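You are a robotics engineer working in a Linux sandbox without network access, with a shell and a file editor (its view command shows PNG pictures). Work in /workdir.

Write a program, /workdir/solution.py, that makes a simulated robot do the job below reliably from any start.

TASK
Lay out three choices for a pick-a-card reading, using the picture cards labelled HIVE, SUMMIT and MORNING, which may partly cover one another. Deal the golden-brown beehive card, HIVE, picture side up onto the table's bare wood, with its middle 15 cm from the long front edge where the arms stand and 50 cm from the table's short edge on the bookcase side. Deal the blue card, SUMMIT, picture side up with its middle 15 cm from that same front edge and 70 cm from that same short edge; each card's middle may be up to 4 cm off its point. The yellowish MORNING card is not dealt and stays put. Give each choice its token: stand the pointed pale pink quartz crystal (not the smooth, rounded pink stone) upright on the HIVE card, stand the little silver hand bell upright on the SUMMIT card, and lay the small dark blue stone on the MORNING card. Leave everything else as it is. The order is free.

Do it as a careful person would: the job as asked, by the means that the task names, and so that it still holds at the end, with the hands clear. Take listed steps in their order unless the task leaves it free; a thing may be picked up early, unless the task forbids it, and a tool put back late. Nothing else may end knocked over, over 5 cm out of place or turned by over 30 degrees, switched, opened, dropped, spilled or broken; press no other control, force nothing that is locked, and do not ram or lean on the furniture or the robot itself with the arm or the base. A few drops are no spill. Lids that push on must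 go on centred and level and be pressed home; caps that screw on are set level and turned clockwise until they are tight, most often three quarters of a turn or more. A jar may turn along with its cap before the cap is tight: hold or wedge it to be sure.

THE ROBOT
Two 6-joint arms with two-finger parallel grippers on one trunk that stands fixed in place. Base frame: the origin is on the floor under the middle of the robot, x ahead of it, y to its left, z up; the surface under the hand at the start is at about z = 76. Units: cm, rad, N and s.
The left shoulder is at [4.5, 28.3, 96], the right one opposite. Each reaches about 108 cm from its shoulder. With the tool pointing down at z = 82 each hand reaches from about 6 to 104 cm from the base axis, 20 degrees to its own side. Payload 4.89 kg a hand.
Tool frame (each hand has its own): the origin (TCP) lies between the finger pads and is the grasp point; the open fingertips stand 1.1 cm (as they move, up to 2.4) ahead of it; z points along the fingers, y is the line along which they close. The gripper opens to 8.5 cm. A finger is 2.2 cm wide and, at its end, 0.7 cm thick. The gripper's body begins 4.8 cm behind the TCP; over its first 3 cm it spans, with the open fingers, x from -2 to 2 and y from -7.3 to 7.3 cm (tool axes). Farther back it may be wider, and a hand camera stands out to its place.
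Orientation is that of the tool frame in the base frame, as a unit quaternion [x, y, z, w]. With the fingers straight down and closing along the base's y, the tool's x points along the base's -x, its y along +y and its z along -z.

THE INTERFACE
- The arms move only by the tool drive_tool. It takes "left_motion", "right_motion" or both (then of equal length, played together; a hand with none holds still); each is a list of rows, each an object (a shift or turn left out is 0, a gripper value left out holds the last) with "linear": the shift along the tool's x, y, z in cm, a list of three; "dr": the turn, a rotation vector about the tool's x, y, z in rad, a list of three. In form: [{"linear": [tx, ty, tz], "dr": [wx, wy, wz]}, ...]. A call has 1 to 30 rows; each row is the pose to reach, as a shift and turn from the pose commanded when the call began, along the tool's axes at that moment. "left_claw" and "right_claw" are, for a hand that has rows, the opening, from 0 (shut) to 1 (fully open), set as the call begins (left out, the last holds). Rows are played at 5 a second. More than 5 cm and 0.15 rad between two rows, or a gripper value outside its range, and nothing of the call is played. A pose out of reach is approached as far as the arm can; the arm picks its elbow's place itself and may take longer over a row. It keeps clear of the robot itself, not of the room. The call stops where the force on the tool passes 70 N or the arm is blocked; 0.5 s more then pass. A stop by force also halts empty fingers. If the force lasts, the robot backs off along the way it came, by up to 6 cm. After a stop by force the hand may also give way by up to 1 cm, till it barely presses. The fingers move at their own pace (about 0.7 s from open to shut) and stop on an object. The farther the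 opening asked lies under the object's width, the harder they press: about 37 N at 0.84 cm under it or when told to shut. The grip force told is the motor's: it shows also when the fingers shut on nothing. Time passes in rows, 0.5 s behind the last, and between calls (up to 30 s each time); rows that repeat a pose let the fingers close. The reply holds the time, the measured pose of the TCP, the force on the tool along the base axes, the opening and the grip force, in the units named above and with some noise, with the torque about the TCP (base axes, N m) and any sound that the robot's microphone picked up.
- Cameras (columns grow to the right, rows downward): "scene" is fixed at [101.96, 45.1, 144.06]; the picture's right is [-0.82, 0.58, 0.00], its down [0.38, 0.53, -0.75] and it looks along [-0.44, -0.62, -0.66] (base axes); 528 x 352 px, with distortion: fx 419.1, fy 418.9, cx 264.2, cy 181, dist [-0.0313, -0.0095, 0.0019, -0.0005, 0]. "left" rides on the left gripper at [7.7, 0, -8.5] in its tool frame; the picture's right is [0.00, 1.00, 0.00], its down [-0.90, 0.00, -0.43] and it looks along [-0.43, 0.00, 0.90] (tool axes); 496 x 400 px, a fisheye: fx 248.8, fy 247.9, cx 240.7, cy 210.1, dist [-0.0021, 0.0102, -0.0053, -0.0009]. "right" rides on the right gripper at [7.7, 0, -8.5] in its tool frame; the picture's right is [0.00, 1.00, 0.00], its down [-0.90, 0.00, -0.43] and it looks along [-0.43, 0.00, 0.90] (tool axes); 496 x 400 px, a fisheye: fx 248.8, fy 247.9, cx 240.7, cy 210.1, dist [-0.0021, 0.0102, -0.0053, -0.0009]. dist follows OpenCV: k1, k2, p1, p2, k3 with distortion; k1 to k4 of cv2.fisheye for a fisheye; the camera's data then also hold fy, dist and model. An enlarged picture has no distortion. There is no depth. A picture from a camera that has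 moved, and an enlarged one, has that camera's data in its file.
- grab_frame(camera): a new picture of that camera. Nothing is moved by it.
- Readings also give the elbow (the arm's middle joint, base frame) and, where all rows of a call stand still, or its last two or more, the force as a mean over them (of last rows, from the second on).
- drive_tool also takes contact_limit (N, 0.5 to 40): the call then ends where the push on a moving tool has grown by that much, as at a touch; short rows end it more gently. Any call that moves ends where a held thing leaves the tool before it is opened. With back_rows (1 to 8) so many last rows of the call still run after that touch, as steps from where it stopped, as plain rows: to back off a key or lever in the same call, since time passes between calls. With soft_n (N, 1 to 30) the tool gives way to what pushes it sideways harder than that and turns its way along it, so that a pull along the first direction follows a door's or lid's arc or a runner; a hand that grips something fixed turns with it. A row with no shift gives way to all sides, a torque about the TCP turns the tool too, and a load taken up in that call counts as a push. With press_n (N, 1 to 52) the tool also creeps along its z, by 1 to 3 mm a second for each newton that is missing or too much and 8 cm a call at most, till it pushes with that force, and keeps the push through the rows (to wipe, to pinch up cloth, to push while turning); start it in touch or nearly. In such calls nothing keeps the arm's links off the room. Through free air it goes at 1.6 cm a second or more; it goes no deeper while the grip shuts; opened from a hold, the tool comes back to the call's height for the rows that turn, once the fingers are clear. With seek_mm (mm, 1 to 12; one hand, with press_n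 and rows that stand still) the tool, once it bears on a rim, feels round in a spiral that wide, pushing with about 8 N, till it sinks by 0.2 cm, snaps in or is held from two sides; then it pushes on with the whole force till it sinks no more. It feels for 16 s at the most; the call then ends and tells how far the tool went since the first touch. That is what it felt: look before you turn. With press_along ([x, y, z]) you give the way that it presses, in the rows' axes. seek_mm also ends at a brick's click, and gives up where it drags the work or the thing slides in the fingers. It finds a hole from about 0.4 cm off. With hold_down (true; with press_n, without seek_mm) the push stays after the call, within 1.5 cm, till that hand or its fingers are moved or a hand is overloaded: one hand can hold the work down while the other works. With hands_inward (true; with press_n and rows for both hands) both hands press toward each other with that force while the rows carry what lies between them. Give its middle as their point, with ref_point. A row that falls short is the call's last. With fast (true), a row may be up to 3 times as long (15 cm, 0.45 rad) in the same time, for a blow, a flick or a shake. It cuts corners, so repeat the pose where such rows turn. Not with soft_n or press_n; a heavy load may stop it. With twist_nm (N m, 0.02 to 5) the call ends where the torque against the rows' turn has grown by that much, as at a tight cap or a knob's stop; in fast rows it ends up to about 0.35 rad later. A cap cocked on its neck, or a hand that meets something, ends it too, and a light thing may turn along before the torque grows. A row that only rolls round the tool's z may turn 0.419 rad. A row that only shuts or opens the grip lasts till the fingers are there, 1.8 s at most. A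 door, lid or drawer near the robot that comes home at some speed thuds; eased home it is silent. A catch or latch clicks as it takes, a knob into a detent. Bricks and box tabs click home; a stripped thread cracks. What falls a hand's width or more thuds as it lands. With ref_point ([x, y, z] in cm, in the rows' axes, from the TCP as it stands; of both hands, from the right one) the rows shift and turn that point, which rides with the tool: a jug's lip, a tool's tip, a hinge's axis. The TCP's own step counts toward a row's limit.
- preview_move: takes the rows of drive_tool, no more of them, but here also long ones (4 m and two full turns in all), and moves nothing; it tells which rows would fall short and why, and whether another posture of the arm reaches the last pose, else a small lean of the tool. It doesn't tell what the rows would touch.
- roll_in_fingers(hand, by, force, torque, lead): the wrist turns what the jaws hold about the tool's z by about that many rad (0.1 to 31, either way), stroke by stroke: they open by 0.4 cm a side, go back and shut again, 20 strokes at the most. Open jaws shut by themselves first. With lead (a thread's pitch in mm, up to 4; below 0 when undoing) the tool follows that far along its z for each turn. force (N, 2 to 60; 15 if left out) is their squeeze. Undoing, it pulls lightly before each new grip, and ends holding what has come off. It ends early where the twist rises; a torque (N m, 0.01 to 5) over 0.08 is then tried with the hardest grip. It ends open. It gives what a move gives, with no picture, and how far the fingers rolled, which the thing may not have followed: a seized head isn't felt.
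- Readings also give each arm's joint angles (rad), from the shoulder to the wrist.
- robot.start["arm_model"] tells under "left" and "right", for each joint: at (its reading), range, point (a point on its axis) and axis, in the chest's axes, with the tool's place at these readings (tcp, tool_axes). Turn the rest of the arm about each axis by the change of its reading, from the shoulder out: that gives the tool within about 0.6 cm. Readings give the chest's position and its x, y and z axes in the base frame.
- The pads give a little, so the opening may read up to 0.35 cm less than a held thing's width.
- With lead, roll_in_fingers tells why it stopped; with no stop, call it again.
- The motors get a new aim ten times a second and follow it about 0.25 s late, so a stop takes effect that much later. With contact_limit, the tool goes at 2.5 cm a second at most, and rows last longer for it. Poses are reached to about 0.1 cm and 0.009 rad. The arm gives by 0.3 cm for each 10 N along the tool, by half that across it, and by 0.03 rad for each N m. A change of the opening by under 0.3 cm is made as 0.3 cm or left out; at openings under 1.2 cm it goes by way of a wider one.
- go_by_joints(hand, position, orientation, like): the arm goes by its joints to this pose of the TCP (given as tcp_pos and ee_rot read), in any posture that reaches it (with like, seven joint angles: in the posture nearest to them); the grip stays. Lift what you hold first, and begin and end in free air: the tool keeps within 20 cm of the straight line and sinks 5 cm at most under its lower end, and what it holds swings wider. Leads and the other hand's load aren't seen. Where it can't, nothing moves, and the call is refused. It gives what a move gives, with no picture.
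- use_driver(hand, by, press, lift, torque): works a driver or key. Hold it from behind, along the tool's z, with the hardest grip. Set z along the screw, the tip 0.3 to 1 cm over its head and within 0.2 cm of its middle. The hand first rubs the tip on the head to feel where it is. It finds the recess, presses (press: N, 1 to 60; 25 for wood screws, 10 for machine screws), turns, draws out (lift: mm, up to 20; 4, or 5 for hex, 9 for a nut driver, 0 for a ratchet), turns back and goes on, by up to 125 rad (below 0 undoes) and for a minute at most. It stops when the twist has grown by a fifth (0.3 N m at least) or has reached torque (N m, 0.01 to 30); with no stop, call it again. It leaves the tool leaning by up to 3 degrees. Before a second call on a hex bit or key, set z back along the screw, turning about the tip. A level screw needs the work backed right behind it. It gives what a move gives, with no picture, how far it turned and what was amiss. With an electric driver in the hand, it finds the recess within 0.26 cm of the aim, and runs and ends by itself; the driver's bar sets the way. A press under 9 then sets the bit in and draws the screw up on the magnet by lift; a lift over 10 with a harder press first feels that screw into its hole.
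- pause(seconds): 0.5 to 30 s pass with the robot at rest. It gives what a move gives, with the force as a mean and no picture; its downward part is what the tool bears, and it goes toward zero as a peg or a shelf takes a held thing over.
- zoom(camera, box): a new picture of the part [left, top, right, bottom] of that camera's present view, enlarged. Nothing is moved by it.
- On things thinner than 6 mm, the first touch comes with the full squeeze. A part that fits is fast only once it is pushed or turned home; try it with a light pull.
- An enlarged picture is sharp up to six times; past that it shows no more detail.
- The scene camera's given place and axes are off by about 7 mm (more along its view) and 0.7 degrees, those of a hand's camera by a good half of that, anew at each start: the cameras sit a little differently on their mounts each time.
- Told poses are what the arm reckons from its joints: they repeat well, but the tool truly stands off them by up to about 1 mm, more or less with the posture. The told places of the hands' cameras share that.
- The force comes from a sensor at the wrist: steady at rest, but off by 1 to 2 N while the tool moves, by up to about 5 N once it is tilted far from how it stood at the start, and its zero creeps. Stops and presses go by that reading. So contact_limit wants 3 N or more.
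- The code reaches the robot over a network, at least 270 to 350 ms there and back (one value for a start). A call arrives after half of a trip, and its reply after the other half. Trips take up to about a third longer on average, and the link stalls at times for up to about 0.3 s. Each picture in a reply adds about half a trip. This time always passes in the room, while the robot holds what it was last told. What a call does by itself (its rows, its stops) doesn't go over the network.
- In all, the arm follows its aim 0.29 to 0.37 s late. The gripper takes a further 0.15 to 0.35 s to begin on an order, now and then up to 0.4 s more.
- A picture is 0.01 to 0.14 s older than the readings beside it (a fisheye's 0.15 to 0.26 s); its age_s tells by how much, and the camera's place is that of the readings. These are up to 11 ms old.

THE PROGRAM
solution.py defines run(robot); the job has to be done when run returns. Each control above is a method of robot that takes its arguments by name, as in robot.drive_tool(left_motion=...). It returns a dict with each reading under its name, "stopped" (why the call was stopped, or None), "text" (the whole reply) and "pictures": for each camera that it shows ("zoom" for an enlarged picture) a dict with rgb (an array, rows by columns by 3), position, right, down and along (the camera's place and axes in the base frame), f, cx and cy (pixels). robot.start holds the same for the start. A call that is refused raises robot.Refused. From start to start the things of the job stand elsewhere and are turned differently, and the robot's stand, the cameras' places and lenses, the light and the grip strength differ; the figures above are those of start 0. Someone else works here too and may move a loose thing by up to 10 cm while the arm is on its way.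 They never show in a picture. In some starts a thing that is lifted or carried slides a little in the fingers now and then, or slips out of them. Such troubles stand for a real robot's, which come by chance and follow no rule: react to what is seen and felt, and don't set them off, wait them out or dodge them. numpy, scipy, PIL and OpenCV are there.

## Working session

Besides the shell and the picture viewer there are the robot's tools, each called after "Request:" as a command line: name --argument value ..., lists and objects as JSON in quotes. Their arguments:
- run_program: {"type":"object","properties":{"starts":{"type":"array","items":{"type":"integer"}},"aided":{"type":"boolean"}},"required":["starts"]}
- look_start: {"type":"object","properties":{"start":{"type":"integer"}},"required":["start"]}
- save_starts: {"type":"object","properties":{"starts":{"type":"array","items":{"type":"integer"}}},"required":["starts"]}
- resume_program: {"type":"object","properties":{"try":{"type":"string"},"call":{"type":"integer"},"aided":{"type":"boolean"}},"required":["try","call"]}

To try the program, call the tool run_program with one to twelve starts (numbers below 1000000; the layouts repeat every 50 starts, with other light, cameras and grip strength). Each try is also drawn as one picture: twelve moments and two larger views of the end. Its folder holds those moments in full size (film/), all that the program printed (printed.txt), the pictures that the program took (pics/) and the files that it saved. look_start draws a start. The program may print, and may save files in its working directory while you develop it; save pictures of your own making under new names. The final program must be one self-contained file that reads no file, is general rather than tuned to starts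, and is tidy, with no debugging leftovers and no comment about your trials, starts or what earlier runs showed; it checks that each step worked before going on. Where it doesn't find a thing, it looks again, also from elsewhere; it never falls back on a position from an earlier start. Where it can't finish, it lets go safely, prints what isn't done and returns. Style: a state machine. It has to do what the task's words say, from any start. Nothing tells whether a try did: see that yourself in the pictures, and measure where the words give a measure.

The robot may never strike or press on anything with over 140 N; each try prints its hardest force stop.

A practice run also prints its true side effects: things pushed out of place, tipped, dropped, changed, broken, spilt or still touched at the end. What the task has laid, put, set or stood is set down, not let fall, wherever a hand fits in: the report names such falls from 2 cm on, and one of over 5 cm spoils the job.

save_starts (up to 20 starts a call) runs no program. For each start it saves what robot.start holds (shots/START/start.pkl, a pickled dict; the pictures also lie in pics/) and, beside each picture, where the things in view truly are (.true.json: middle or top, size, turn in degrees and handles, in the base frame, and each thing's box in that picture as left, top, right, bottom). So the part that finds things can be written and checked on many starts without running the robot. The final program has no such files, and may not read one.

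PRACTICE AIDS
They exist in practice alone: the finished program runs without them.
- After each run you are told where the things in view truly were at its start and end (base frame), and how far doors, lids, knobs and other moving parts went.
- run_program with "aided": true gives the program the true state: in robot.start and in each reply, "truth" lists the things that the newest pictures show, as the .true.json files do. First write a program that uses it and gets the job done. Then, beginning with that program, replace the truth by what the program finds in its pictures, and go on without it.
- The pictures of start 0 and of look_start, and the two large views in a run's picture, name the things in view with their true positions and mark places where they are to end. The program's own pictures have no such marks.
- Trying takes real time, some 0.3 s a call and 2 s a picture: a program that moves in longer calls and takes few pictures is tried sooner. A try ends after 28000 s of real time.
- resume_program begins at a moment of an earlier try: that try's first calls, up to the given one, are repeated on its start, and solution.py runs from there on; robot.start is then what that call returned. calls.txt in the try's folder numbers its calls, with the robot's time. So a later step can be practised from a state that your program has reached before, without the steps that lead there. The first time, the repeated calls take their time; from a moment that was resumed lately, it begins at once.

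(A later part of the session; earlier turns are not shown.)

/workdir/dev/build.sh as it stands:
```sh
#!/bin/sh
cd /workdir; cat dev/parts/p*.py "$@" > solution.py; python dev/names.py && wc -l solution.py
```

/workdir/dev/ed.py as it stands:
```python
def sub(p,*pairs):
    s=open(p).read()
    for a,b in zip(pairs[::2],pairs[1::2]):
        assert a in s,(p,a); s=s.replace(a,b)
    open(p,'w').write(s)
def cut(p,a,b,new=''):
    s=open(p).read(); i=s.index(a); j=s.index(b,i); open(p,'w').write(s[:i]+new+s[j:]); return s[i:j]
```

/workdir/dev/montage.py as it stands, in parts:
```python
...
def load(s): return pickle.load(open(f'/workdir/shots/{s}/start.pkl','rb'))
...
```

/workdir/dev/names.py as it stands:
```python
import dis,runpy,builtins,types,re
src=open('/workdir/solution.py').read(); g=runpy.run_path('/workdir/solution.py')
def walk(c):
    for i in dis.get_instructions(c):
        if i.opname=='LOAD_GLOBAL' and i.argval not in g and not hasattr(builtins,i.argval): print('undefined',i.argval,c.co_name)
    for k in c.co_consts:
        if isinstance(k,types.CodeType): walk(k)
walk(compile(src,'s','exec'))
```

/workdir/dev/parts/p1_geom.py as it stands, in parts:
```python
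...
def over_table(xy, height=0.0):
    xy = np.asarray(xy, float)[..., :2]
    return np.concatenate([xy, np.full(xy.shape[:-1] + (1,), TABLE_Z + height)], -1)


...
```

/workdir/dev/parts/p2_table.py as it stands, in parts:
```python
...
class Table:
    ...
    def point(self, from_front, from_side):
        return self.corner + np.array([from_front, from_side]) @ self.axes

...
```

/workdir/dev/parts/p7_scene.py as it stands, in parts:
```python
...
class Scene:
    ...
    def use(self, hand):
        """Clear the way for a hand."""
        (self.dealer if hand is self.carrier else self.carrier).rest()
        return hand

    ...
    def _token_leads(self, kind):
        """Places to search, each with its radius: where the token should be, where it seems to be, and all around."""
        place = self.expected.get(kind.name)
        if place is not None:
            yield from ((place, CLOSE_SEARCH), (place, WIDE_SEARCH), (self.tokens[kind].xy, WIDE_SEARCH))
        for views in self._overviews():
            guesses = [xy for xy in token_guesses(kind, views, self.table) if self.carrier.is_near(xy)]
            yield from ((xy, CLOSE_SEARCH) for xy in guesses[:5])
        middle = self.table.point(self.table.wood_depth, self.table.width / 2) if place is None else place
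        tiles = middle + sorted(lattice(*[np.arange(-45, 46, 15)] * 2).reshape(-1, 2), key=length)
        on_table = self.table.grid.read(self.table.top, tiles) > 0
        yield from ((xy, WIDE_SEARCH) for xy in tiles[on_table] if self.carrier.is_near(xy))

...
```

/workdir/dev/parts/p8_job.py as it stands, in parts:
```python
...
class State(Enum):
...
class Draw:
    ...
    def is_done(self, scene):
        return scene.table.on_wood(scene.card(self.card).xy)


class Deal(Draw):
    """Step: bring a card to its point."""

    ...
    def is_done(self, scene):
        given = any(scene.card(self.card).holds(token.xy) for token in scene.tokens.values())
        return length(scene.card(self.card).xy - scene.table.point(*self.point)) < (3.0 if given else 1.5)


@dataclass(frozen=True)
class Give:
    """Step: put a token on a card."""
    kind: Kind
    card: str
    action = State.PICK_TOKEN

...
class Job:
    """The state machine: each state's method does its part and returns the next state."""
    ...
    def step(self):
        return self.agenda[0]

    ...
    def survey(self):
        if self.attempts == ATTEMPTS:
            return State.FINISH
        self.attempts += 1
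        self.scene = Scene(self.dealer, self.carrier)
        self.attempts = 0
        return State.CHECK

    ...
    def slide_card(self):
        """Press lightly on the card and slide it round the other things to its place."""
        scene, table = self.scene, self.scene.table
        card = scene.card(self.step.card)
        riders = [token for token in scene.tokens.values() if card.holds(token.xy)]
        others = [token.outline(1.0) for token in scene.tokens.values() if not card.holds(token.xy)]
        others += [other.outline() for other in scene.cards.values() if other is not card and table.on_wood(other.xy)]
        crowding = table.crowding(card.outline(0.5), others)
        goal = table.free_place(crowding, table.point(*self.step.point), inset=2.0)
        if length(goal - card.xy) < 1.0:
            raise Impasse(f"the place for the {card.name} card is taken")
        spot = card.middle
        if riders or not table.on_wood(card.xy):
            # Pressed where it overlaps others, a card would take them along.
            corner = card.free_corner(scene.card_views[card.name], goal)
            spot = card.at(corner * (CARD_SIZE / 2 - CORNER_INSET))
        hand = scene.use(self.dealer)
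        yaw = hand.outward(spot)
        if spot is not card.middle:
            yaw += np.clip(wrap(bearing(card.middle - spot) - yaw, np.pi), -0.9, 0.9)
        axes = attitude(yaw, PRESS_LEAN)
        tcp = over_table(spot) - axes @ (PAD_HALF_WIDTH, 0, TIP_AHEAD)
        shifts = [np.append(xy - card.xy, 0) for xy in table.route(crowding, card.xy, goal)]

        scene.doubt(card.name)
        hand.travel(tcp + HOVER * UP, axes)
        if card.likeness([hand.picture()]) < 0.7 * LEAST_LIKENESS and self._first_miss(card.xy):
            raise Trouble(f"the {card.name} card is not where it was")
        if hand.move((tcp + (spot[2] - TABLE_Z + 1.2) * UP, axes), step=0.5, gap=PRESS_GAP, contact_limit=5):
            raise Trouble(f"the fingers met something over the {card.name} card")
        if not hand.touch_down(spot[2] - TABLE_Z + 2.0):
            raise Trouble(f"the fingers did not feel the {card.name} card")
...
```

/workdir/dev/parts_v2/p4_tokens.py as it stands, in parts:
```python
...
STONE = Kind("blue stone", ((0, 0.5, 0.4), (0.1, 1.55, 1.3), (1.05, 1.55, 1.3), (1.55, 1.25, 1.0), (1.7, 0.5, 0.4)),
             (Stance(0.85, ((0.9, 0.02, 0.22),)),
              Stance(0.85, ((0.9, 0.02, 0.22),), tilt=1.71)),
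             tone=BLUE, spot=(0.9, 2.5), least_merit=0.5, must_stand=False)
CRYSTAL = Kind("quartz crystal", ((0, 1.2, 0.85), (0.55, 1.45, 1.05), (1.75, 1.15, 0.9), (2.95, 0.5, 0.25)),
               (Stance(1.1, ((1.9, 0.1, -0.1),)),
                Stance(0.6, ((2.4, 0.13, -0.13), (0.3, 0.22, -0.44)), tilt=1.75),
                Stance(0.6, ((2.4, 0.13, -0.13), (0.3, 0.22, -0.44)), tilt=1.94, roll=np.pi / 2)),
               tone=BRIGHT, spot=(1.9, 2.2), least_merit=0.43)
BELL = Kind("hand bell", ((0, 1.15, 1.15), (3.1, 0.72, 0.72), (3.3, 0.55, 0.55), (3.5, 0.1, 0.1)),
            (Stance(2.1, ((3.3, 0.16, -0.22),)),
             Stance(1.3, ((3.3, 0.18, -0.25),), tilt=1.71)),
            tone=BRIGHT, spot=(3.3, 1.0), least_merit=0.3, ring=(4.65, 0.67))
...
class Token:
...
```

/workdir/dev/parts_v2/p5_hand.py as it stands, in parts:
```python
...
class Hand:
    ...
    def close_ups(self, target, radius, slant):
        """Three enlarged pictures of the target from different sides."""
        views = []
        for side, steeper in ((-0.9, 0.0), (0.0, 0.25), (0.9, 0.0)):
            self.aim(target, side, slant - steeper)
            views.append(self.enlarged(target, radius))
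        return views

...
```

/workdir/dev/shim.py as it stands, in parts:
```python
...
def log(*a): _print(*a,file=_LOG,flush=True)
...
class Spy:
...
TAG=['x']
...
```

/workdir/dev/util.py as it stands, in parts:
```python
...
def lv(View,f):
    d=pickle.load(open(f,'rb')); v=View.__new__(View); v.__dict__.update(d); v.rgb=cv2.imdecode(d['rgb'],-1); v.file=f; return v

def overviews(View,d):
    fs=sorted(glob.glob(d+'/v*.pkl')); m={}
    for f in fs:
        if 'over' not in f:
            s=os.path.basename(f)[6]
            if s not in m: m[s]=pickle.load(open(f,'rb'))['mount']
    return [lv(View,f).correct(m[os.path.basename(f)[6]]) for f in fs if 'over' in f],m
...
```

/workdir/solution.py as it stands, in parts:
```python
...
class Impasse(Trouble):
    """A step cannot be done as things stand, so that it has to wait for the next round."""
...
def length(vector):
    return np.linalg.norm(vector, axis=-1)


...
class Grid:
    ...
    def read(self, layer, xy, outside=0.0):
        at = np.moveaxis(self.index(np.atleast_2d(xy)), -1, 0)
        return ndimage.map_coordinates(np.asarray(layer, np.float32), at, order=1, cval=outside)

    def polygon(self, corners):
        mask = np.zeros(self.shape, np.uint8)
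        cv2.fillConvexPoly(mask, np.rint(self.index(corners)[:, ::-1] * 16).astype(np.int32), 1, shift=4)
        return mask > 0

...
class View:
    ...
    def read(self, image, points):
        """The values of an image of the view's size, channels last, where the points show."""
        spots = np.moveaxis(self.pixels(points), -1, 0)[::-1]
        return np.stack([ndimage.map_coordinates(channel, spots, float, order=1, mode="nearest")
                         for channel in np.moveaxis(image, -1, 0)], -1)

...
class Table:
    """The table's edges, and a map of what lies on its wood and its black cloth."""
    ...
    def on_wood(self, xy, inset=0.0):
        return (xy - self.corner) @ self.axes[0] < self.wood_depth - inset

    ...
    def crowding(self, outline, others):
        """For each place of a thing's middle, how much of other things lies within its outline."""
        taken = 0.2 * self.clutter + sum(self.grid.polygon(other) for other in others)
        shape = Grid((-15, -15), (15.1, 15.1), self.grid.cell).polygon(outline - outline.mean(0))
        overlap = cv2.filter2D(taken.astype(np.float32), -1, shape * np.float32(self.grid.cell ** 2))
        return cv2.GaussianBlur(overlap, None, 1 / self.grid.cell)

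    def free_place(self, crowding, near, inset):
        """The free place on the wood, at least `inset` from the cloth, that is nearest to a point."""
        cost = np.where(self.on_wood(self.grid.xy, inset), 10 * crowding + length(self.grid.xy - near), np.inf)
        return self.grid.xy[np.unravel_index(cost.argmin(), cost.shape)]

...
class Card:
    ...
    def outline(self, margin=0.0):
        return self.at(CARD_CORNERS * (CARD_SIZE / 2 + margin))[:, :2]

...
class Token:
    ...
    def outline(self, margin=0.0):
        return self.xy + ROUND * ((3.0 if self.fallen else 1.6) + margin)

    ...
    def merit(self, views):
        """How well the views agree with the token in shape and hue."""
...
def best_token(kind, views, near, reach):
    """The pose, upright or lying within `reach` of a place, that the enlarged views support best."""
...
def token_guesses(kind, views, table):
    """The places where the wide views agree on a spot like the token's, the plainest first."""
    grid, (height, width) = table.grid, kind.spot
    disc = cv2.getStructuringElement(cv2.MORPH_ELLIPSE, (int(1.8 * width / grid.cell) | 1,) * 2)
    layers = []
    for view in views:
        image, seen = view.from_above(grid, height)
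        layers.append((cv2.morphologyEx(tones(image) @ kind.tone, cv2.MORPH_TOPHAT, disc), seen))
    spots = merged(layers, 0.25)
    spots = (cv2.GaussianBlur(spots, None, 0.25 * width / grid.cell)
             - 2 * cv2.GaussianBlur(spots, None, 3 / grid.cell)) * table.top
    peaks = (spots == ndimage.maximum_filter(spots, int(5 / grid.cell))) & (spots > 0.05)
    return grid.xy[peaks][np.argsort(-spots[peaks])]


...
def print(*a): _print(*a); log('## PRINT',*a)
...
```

```bash
cd /workdir && cat > dev/e9.py <<'EOF'

# test: bell stands on the point that SUMMIT has to go to; HIVE has to move with its crystal
def run(robot):
    global STEPS
    for c in ('left','right'): robot.start['pictures'][c]=robot.grab_frame(camera=c)['pictures'][c]
    STEPS=tuple(Deal("SUMMIT",(15,79)) if s==Deal("SUMMIT",(15,70)) else Deal("HIVE",(12,43)) if s==Deal("HIVE",(15,50)) else s for s in STEPS)
    job=Job(Spy(robot)); job.survey(); sc=job.scene
    for k,xy in ((BELL,(46.4,3.9)),(CRYSTAL,(45.2,24.7)),(STONE,(82,9.8))):
        sc.tokens[k]=Token(k,np.array(xy),0,k.stances[0]); sc.expected[k.name]=np.array(xy)
    card=sc.card("SUMMIT")
    card.middle=over_table(sc.table.point(15,79)); sc.expected["SUMMIT"]=card.xy
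    job.agenda=[Give(BELL,"SUMMIT")]
    job.survey=lambda: State.CHECK
    job.run()
    TAG[0]='lure'
    for xy in ((68,59.9),(67.5,46),(82.7,19.6)):
        for h in (sc.carrier,sc.dealer):
            try: sc.use(h).close_ups(over_table(xy,2.0),7.5,0.75)
            except Trouble as t: log('##',t)
EOF
dev/build.sh dev/shim.py dev/e9.py
```

```text
1368 solution.py
```

Request:
resume_program --try "020_start10" --call 284

```text
start 10: the program ran to its end; ended at 1743 s after 358 calls; force stops 0; side effects: none; picture: runs/024_start10/film.png
truly, at the start (base frame, cm): hive card middle [79.6, 13.1, 76.8], its own corners [[71.4, 15.7, 77.1], [74.2, 6.5, 76.3], [87.8, 10.5, 76.4], [85.0, 19.8, 77.1]], 100% lying open; bare table edge top [43.5, 5.0, 76.0], turned -90.0 degrees; summit card middle [80.9, 12.3, 76.6], its own corners [[74.9, 18.5, 77.2], [77.3, 4.5, 76.1], [86.9, 6.2, 76.1], [84.4, 20.1, 77.1]], 100% lying open; quartz crystal middle [73.2, -11.5, 77.5], turned 38.0 degrees; hand bell middle [83.8, -17.7, 78.8], turned -175.0 degrees; blue stone middle [38.4, 2.7, 76.8], turned -79.0 degrees; morning card middle [82.0, 10.1, 76.1], its own corners [[74.1, 13.6, 76.0], [75.9, 4.0, 76.1], [89.8, 6.6, 76.0], [88.1, 16.1, 76.0]], 100% lying open; purple stone middle [67.5, 46.0, 77.0], turned 145.0 degrees; shelter card middle [66.4, 46.1, 76.2], its own corners [[59.0, 50.5, 76.1], [59.6, 40.8, 76.1], [73.8, 41.7, 76.1], [73.2, 51.4, 76.1]], 100% lying open; rain card middle [66.5, 45.9, 76.1], its own corners [[59.1, 50.3, 76.1], [59.7, 40.6, 76.1], [73.9, 41.6, 76.1], [73.2, 51.3, 76.1]], 100% lying open; marbled begin card middle [66.4, 0.9, 76.1], its own corners [[60.5, 7.1, 76.0], [58.4, -2.4, 76.0], [72.3, -5.4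, 76.0], [74.3, 4.1, 76.1]], 100% lying open; marbled breathe card middle [69.4, 2.3, 76.0], its own corners [[61.7, 6.1, 76.0], [63.1, -3.5, 76.0], [77.1, -1.5, 76.0], [75.7, 8.1, 76.0]], 100% lying open; bottle cap middle [85.1, 26.4, 83.5], turned -70.0 degrees; trust card middle [67.0, -37.6, 76.9], its own corners [[59.8, -32.9, 76.8], [60.0, -42.6, 76.8], [74.2, -42.3, 76.9], [74.0, -32.6, 76.9]], 100% lying open; moss card middle [67.0, -37.5, 76.8], its own corners [[59.8, -32.8, 76.8], [60.0, -42.5, 76.8], [74.2, -42.2, 76.8], [74.0, -32.5, 76.8]], 100% lying open; breeze card middle [67.0, -37.5, 76.8], its own corners [[59.7, -32.9, 76.7], [60.0, -42.6, 76.7], [74.2, -42.2, 76.7], [73.9, -32.5, 76.7]], 100% lying open
truly, at the end (base frame, cm): hive card middle [42.7, 31.5, 76.0], its own corners [[34.4, 33.4, 76.0], [37.8, 24.4, 76.0], [51.1, 29.5, 76.0], [47.6, 38.5, 76.0]], 100% lying open; bare table edge top [43.5, 5.0, 76.0], turned -90.0 degrees; summit card middle [46.2, -5.0, 76.0], its own corners [[41.4, 2.1, 76.0], [41.3, -12.1, 76.0], [51.0, -12.1, 76.0], [51.1, 2.1, 76.0]], 100% lying open; quartz crystal middle [42.8, 31.3, 77.6], turned 64.0 degrees; hand bell middle [46.3, -5.0, 78.8], turned 177.0 degrees; blue stone middle [82.0, 9.8, 76.9], turned -136.0 degrees; morning card middle [82.0, 10.1, 76.0], its own corners [[74.1, 13.6, 76.0], [75.9, 4.0, 76.1], [89.8, 6.6, 76.0], [88.1, 16.1, 76.0]], 100% lying open; marbled breathe card middle [69.4, 2.3, 76.0], its own corners [[61.7, 6.1, 76.0], [63.1, -3.5, 76.0], [77.1, -1.5, 76.0], [75.7, 8.1, 76.0]], 100% lying open; marbled begin card middle [67.9, 0.8, 76.1], its own corners [[60.4, 4.9, 76.1], [61.4, -4.7, 76.1], [75.5, -3.2, 76.1], [74.5, 6.4, 76.1]], 100% lying open; white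 taper candle middle [93.7, 16.6, 93.8], turned -90.0 degrees; bottle cap middle [87.2, 20.0, 83.5], turned -56.0 degrees; bottle cap middle [85.1, 26.4, 83.5], turned -70.0 degrees; orange tealight middle [85.0, 2.1, 76.6], turned -90.0 degrees; green stone middle [82.7, 19.6, 76.4], turned -52.0 degrees; rosemary oil bottle middle [87.2, 20.0, 80.0], turned -56.0 degrees; jasper chip middle [81.7, 24.7, 76.3], turned -70.0 degrees
truly, parts that move: lighter trigger slides from 0 (shut) to 9 (open) mm: -0 at the start, -0 to -0 on the way, -0 at the end
SLIDE_CARD: the place for the SUMMIT card is taken
SLIDE_CARD: the HIVE card is not where it was
PICK_TOKEN: the hand bell is not where it was
The reading is laid out.
```

```bash
cd /workdir; grep '##' runs/024_start10/log.txt | cut -c4-110 | sed 's/^tok //; s/yaw [-0-9.]* //' | tr '\n' '|'
```

```text
table [30.25, 74.75] [1.0, 0.0] 27.5 139.75|card SUMMIT [43.9, 6.8, 76.1] -66 0.91|bell [46.4, 3.9] up r 4.0 s 0.81 m 0.79|route [46.4, 3.9] [45.8, -0.2] [45.2, -4.2]|carry [0.85, 0.3] [0.77, 0.3] [0.0, 0.0, 1.8] near 0.0|hovertok bell d 0.10 m 0.77|grip 1.89 3.83|touch True 3.79 gap 1.89|bell [45.1, -4.3] up r 4.0 s 0.66 m 0.63|stone [82.1, 9.9] up r 4.0 s 0.89 m 0.87|crystal [45.2, 24.7] up r 4.0 s 0.80 m 0.76|bell [45.2, -4.3] up r 4.0 s 0.67 m 0.65|card HIVE [45.1, 24.6, 76.1] 16 0.86|card SUMMIT [43.9, 6.7, 76.1] -66 1.00|card MORNING [86.4, 55.5, 77.2] -72 0.30|card MORNING [88.0, 54.6, 76.9] -124 0.31|card MORNING [82.0, 10.1, 76.1] 10 0.86|route [43.9, 6.7] [57.6, -4.3] [50.2, -15.2]|hovercard SUMMIT 0.91|touch True 2.75 gap 0.41|card SUMMIT [50.5, -15.1, 76.0] -100 0.96|route [50.5, -15.1] [52.3, -14.6] [54.0, -11.0]|hovercard SUMMIT 0.89|touch True 2.72 gap 0.0|card SUMMIT [53.9, -11.2, 76.1] -100 0.95|PRINT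 SLIDE_CARD: the place for the SUMMIT card is taken|route [45.1, 24.6] [43.7, 28.2] [42.2, 31.8]|hovercard HIVE 0.36|PRINT SLIDE_CARD: the HIVE card is not where it was|card HIVE [45.1, 24.6, 76.0] 16 0.86|route [45.1, 24.6] [43.7, 28.2] [42.2, 31.8]|hovercard HIVE 0.33|touch True 2.71 gap 0.41|card HIVE [42.7, 31.4, 76.1] 21 0.87|route [45.2, -4.3] [49.5, -7.8] [53.9, -11.2]|carry [0.77, 0.3] [0.57, 0.3] [0.0, 0.0, 1.8] near 0.0|hovertok bell d 0.66 m -0.12|PRINT PICK_TOKEN: the hand bell is not where it was|bell [45.8, -7.1] up r 4.0 s 0.66 m 0.64|route [45.8, -7.1] [49.8, -9.2] [53.9, -11.2]|carry [0.72, 0.3] [0.57, 0.3] [0.0, 0.0, 1.8] near 0.0|hovertok bell d 0.08 m 0.67|grip 1.89 3.79|touch True 3.84 gap 1.89|bell [54.0, -11.3] up r 4.0 s 0.79 m 0.76|crystal [42.9, 31.4] up r 4.0 s 0.77 m 0.74|stone [82.1, 9.8] up r 4.0 s 0.87 m 0.86|crystal [42.9, 31.4] up r 4.0 s 0.79 m 0.76|bell [54.0, -11.3] up r 4.0 s 0.77 m 0.74|card HIVE [42.7, 31.4, 76.1] 21 0.87|card SUMMIT [53.9, -11.2, 76.1] -101 0.86|card MORNING [82.0, 10.1, 76.1] 10 0.85|route [53.9, -11.2] [51.1, -9.2] [45.2, -4.2]|hovercard SUMMIT 0.84|touch True 2.74 gap 0.24|card SUMMIT [46.3, -4.9, 76.1] -90 0.91|bell [46.3, -5.0] up r 4.0 s 0.80 m 0.78|stone [82.1, 9.8] up r 4.0 s 0.89 m 0.86|crystal [42.9, 31.4] up r 4.0 s 0.80 m 0.75|bell [46.3, -5.0] up r 4.0 s 0.79 m 0.77|card HIVE [42.7, 31.4, 76.1] 21 0.86|card SUMMIT [46.2, -5.0, 76.1] -90 0.91|card MORNING [82.0, 10.1, 76.1] 10 0.84|PRINT The reading is laid out.|the right hand cannot look at [68. 60.]|
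```

View /workdir/runs/024_start10/film.png

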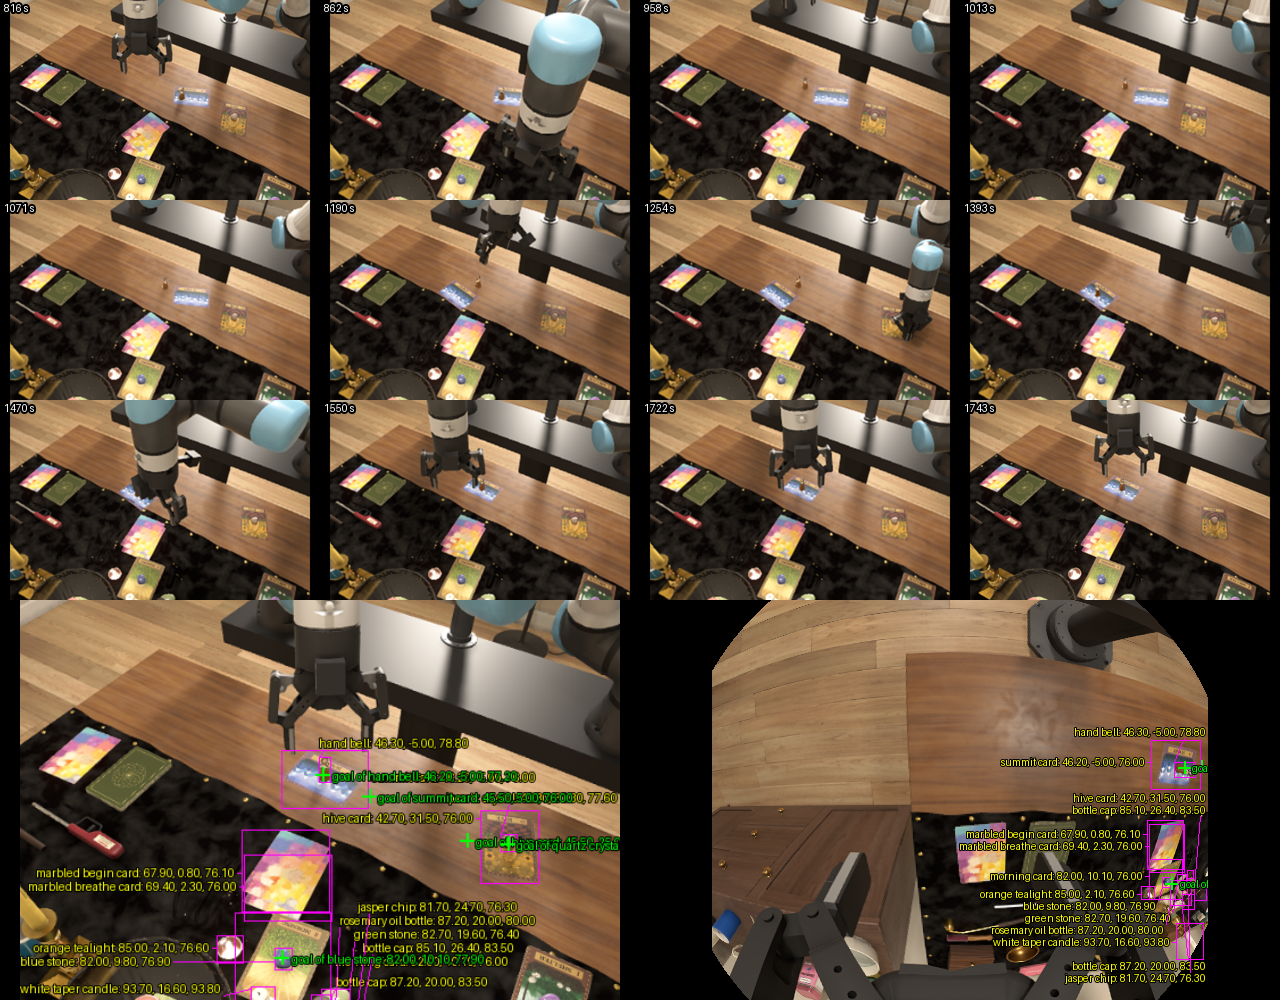

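```bash
cd /workdir && python - <<'EOF'
import sys; sys.path.insert(0,'dev')
from ed import sub
sub('dev/parts/p8_job.py',
'''        return scene.table.on_wood(scene.card(self.card).xy)
''','''        return scene.table.on_wood(scene.card(self.card).xy)

    def goal(self, table, card, others):
        return table.free_place(table.crowding(card.outline(0.5), others), table.point(*self.point), inset=2.0)
''',
'''< (3.0 if given else 1.5)
''','''< (3.0 if given else 1.5)

    def goal(self, table, card, others):
        point = table.point(*self.point)
        covered = table.grid.polygon(card.outline() + point - card.xy)
        if any(table.grid.polygon(other)[covered].any() for other in others):
            raise Impasse(f"the point for the {self.card} card is not free")
        return point
''',
'''        crowding = table.crowding(card.outline(0.5), others)
        goal = table.free_place(crowding, table.point(*self.step.point), inset=2.0)
        if length(goal - card.xy) < 1.0:
            raise Impasse(f"the place for the {card.name} card is taken")
''','''        goal = self.step.goal(table, card, others)
        route = table.route(table.crowding(card.outline(0.5), others), card.xy, goal)
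        shifts = [np.append(xy - card.xy, 0) for xy in route]
''',
'''        shifts = [np.append(xy - card.xy, 0) for xy in table.route(crowding, card.xy, goal)]
''','')
EOF
dev/build.sh; cat dev/util.py; ls runs/024_start10/*lure* | tr '\n' ' '
cat > dev/t20.py <<'EOF'
from util import *
exec(open('/workdir/solution.py').read())
F=sorted(glob.glob('/workdir/runs/024_start10/*lure.pkl')); ims=[]
for i in range(0,len(F),3):
    V=[lv(View,f) for f in F[i:i+3]]; near=np.array(pickle.load(open(F[i],'rb'))['args'][0][:2])
    print(F[i][-18:],near,[(k.name,round(float(best_token(k,V,near,4.0).merit(V)),2),k.least_merit) for k in (STONE,CRYSTAL,BELL)])
    ims.append(np.vstack([cv2.resize(v.rgb,(220,220)) for v in V]))
cv2.imwrite('/workdir/dev/out/lures.png',np.hstack(ims)[...,::-1])
EOF
cd dev && python t20.py
```

```text
1299 solution.py
import glob,pickle,sys,os,numpy as np
from scipy.spatial.transform import Rotation
def loadparts(ns):
    for f in sorted(glob.glob('/workdir/dev/parts/p*.py')): exec(compile(open(f).read(),f,'exec'),ns)
    ns['KINDS']=(ns['STONE'],ns['CRYSTAL'],ns['BELL'])
def mkview(View,f,hand=None):
    r=pickle.load(open(f,'rb')); (c,p),=r['pictures'].items()
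    h=hand or (c if c!='zoom' else 'right')
    if h+'_tcp_pos' in r: tcp=np.array(r[h+'_tcp_pos']); R=Rotation.from_quat(r[h+'_ee_rot']).as_matrix()
    else:
        s=int(f.split('start')[-1].split('/')[0]); d=pickle.load(open(f'/workdir/shots/{s}/start.pkl','rb')); q=d['pictures'][h]
        A0=np.column_stack([q[k] for k in('right','down','along')]); A=np.column_stack([p[k] for k in('right','down','along')]); M=A@A0.T
        R=M@Rotation.from_quat(d[h+'_ee_rot']).as_matrix(); tcp=p['position']+M@(np.array(d[h+'_tcp_pos'])-q['position'])
    v=View(p,tcp,R); v.truth={t['name']:t for t in r.get('truth',[])}; v.file=f
    return v
import cv2
def lv(View,f):
    d=pickle.load(open(f,'rb')); v=View.__new__(View); v.__dict__.update(d); v.rgb=cv2.imdecode(d['rgb'],-1); v.file=f; return v

def overviews(View,d):
    fs=sorted(glob.glob(d+'/v*.pkl')); m={}
    for f in fs:
        if 'over' not in f:
            s=os.path.basename(f)[6]
            if s not in m: m[s]=pickle.load(open(f,'rb'))['mount']
    return [lv(View,f).correct(m[os.path.basename(f)[6]]) for f in fs if 'over' in f],m
RUNS=sorted(glob.glob('/workdir/runs/009_*')+glob.glob('/workdir/runs/010_*'))
def toksets(View):
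    "list of (run, truth name, views)"
    S=[]
    for d in RUNS:
        fs=sorted(glob.glob(d+'/v*re_*.pkl'))
        for i in range(0,len(fs)-2,3):
            S.append((d[-8:],{'stone':'blue stone','crystal':'quartz crystal','bell':'hand bell'}[fs[i].split('_')[-1][:-4]],[lv(View,f) for f in fs[i:i+3]]))
    return S
runs/024_start10/v0321_re_lure.pkl runs/024_start10/v0324_le_lure.pkl runs/024_start10/v0326_le_lure.pkl runs/024_start10/v0328_le_lure.pkl runs/024_start10/v0331_re_lure.pkl runs/024_start10/v0333_re_lure.pkl runs/024_start10/v0335_re_lure.pkl runs/024_start10/v0338_le_lure.pkl runs/024_start10/v0340_le_lure.pkl runs/024_start10/v0342_le_lure.pkl runs/024_start10/v0345_re_lure.pkl runs/024_start10/v0347_re_lure.pkl runs/024_start10/v0349_re_lure.pkl runs/024_start10/v0352_le_lure.pkl runs/024_start10/v0354_le_lure.pkl runs/024_start10/v0356_le_lure.pkl /v0321_re_lure.pkl [68.  59.9] [('blue stone', 0.24, 0.5), ('quartz crystal', 0.32, 0.43), ('hand bell', 0.33, 0.3)]
/v0328_le_lure.pkl [68.  59.9] [('blue stone', -0.05, 0.5), ('quartz crystal', 0.12, 0.43), ('hand bell', 0.14, 0.3)]
/v0335_re_lure.pkl [67.5 46. ] [('blue stone', 0.29, 0.5), ('quartz crystal', 0.24, 0.43), ('hand bell', 0.12, 0.3)]
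/v0342_le_lure.pkl [67.5 46. ] [('blue stone', -0.14, 0.5), ('quartz crystal', 0.09, 0.43), ('hand bell', -0.06, 0.3)]
/v0349_re_lure.pkl [82.7 19.6] [('blue stone', 0.11, 0.5), ('quartz crystal', 0.35, 0.43), ('hand bell', 0.18, 0.3)]
/v0356_le_lure.pkl [82.7 19.6] [('blue stone', 0.13, 0.5), ('quartz crystal', 0.36, 0.43), ('hand bell', 0.36, 0.3)]Traceback (most recent call last):
  File "/workdir/dev/t20.py", line 8, in <module>
    cv2.imwrite('/workdir/dev/out/lures.png',np.hstack(ims)[...,::-1])
                                             ~~~~~~~~~^^^^^
    return _nx.concatenate(arrs, 1, dtype=dtype, casting=casting)
           ~~~~~~~~~~~~~~~^^^^^^^^^^^^^^^^^^^^^^^^^^^^^^^^^^^^^^^
ValueError: all the input array dimensions except for the concatenation axis must match exactly, but along dimension 0, the array at index 0 has size 660 and the array at index 5 has size 220
```

View /workdir/dev/out/lures.png

```text
The path /workdir/dev/out/lures.png does not exist. Please provide a valid path.
```

```bash
cd /workdir/dev && sed -i "s/lure.pkl'));/lure.pkl'))[1:];/" t20.py && python t20.py
```

```text
/v0324_le_lure.pkl [68.  59.9] [('blue stone', 0.31, 0.5), ('quartz crystal', 0.34, 0.43), ('hand bell', 0.32, 0.3)]
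/v0331_re_lure.pkl [67.5 46. ] [('blue stone', 0.44, 0.5), ('quartz crystal', 0.09, 0.43), ('hand bell', 0.17, 0.3)]
/v0338_le_lure.pkl [67.5 46. ] [('blue stone', 0.48, 0.5), ('quartz crystal', 0.17, 0.43), ('hand bell', 0.15, 0.3)]
/v0345_re_lure.pkl [82.7 19.6] [('blue stone', 0.11, 0.5), ('quartz crystal', 0.36, 0.43), ('hand bell', 0.17, 0.3)]
/v0352_le_lure.pkl [82.7 19.6] [('blue stone', 0.04, 0.5), ('quartz crystal', 0.25, 0.43), ('hand bell', 0.16, 0.3)]
```

View /workdir/dev/out/lures.png

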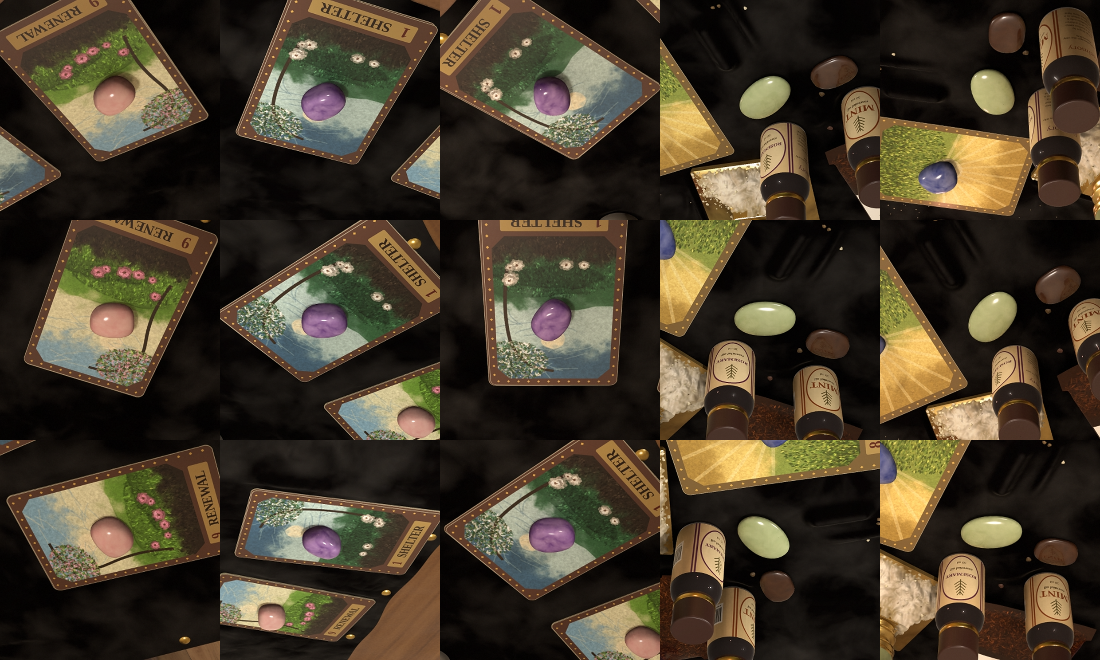

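```bash
cd /workdir/dev && cat > t21.py <<'EOF'
from util import *
from multiprocessing import Pool
import re,ast
exec(open('/workdir/solution.py').read().replace('return grid.xy[peaks][np.argsort(-spots[peaks])]','return grid.xy[peaks][np.argsort(-spots[peaks])],np.sort(spots[peaks])[::-1]'))
def one(d):
    try:
        V,m=overviews(View,d); V=V[:12]; T=Table(V); L=open(d+'/log.txt').read()
    except Exception as e: return d,repr(e)
    off=T.corner-(35.25,69.75); o=[d[-11:]]
    for k,lure in ((STONE,(72.5,41)),(CRYSTAL,(73,54.9)),(BELL,(73,54.9))):
        w=k.name.split()[1]
        P=[(ast.literal_eval(a),float(b)) for a,b in re.findall(r'## tok %s (\[.*?\]).* m ([-\d.]+)'%w,L)]
        P=[p for p,mm in P if mm>k.least_merit]
        if not P: continue
        xy,s=token_guesses(k,V,T); ok=(length(xy-(6,-42))<106)&(xy[:,0]>28); xy,s=xy[ok],s[ok]
        f=lambda p:next(((i,round(float(s[i]),2)) for i in range(len(xy)) if length(xy[i]-p)<3.5),None)
        o+=[w,f(P[0]),'lure',f(off+lure)]
    return o
with Pool(6) as p:
    for o in p.map(one,sorted(glob.glob('/workdir/runs/01[2-9]_*')+glob.glob('/workdir/runs/020_*'))): print(*o)
EOF
time python t21.py
```

```text
013_start25 stone (0, 0.41) lure None crystal (0, 1.06) lure None bell (2, 0.66) lure None
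/014_start1 stone (0, 0.4) lure None crystal (0, 0.96) lure None bell (3, 0.41) lure None
/014_start2 stone (0, 0.35) lure None crystal (0, 1.0) lure None bell (0, 0.82) lure None
/014_start3 stone (0, 0.37) lure None crystal (0, 1.16) lure None bell (1, 0.75) lure None
/014_start7 stone (0, 0.43) lure None crystal (0, 1.01) lure None bell (0, 0.53) lure None
014_start75 stone (0, 0.4) lure None crystal (0, 1.0) lure None bell (1, 0.65) lure None
/014_start9 stone (0, 0.39) lure None crystal (0, 0.83) lure None bell (1, 0.68) lure None
015_start10 stone (0, 0.45) lure None crystal (0, 1.13) lure None bell (0, 0.89) lure None
/015_start2 stone (0, 0.36) lure None crystal (0, 0.98) lure None bell (0, 0.94) lure None
016_start10 stone (0, 0.45) lure None crystal (0, 1.11) lure None bell (0, 0.82) lure None
/016_start2 stone (0, 0.36) lure None crystal (0, 0.97) lure None bell (0, 0.91) lure None
/016_start7 stone (0, 0.43) lure None crystal (0, 1.02) lure None bell (0, 0.6) lure None
/workdir/runs/017_start113 KeyError('l')
/workdir/runs/017_start57 KeyError('l')
018_start13 stone (0, 0.39) lure None crystal (0, 1.0) lure None bell (0, 0.63) lure None
018_start52 stone (0, 0.37) lure None crystal (0, 1.02) lure None bell (0, 0.97) lure None
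019_start11 stone (0, 0.43) lure None crystal (0, 1.05) lure None bell (2, 0.53) lure None
019_start12 stone (0, 0.41) lure None crystal (0, 0.94) lure None bell (0, 0.71) lure None
/019_start4 stone (0, 0.41) lure None crystal (0, 0.92) lure None bell (1, 0.63) lure None
/019_start5 stone (0, 0.37) lure None crystal (0, 0.98) lure None bell (1, 0.8) lure None
/019_start6 stone (0, 0.38) lure None crystal (0, 0.96) lure None bell (0, 0.66) lure None
/019_start8 stone (0, 0.44) lure None crystal (0, 0.87) lure None bell (1, 0.72) lure None
020_start10 stone (0, 0.45) lure None crystal (0, 1.1) lure None bell (0, 0.86) lure None
020_start14 stone (0, 0.4) lure None crystal (0, 1.06) lure None bell (2, 0.63) lure None
020_start16 stone (0, 0.41) lure None crystal (0, 1.03) lure None bell (1, 0.59) lure None
020_start21 stone (0, 0.38) lure None crystal (0, 1.01) lure None bell (0, 0.74) lure None
020_start29 stone (0, 0.41) lure None crystal (0, 1.05) lure None bell (2, 0.64) lure None
/020_start7 stone (0, 0.43) lure None crystal (0, 1.02) lure None bell (0, 0.64) lure None
real	1m37.969s
user	2m45.704s
sys	0m13.628s
```

```bash
cd /workdir && sed -i 's/least_merit=0.5, must_stand/least_merit=0.55, must_stand/' dev/parts/p4_tokens.py && sed -i 's/guesses\[:5\]/guesses[:8]/' dev/parts/p7_scene.py && dev/build.sh dev/shim.py
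```

```text
1357 solution.py
```

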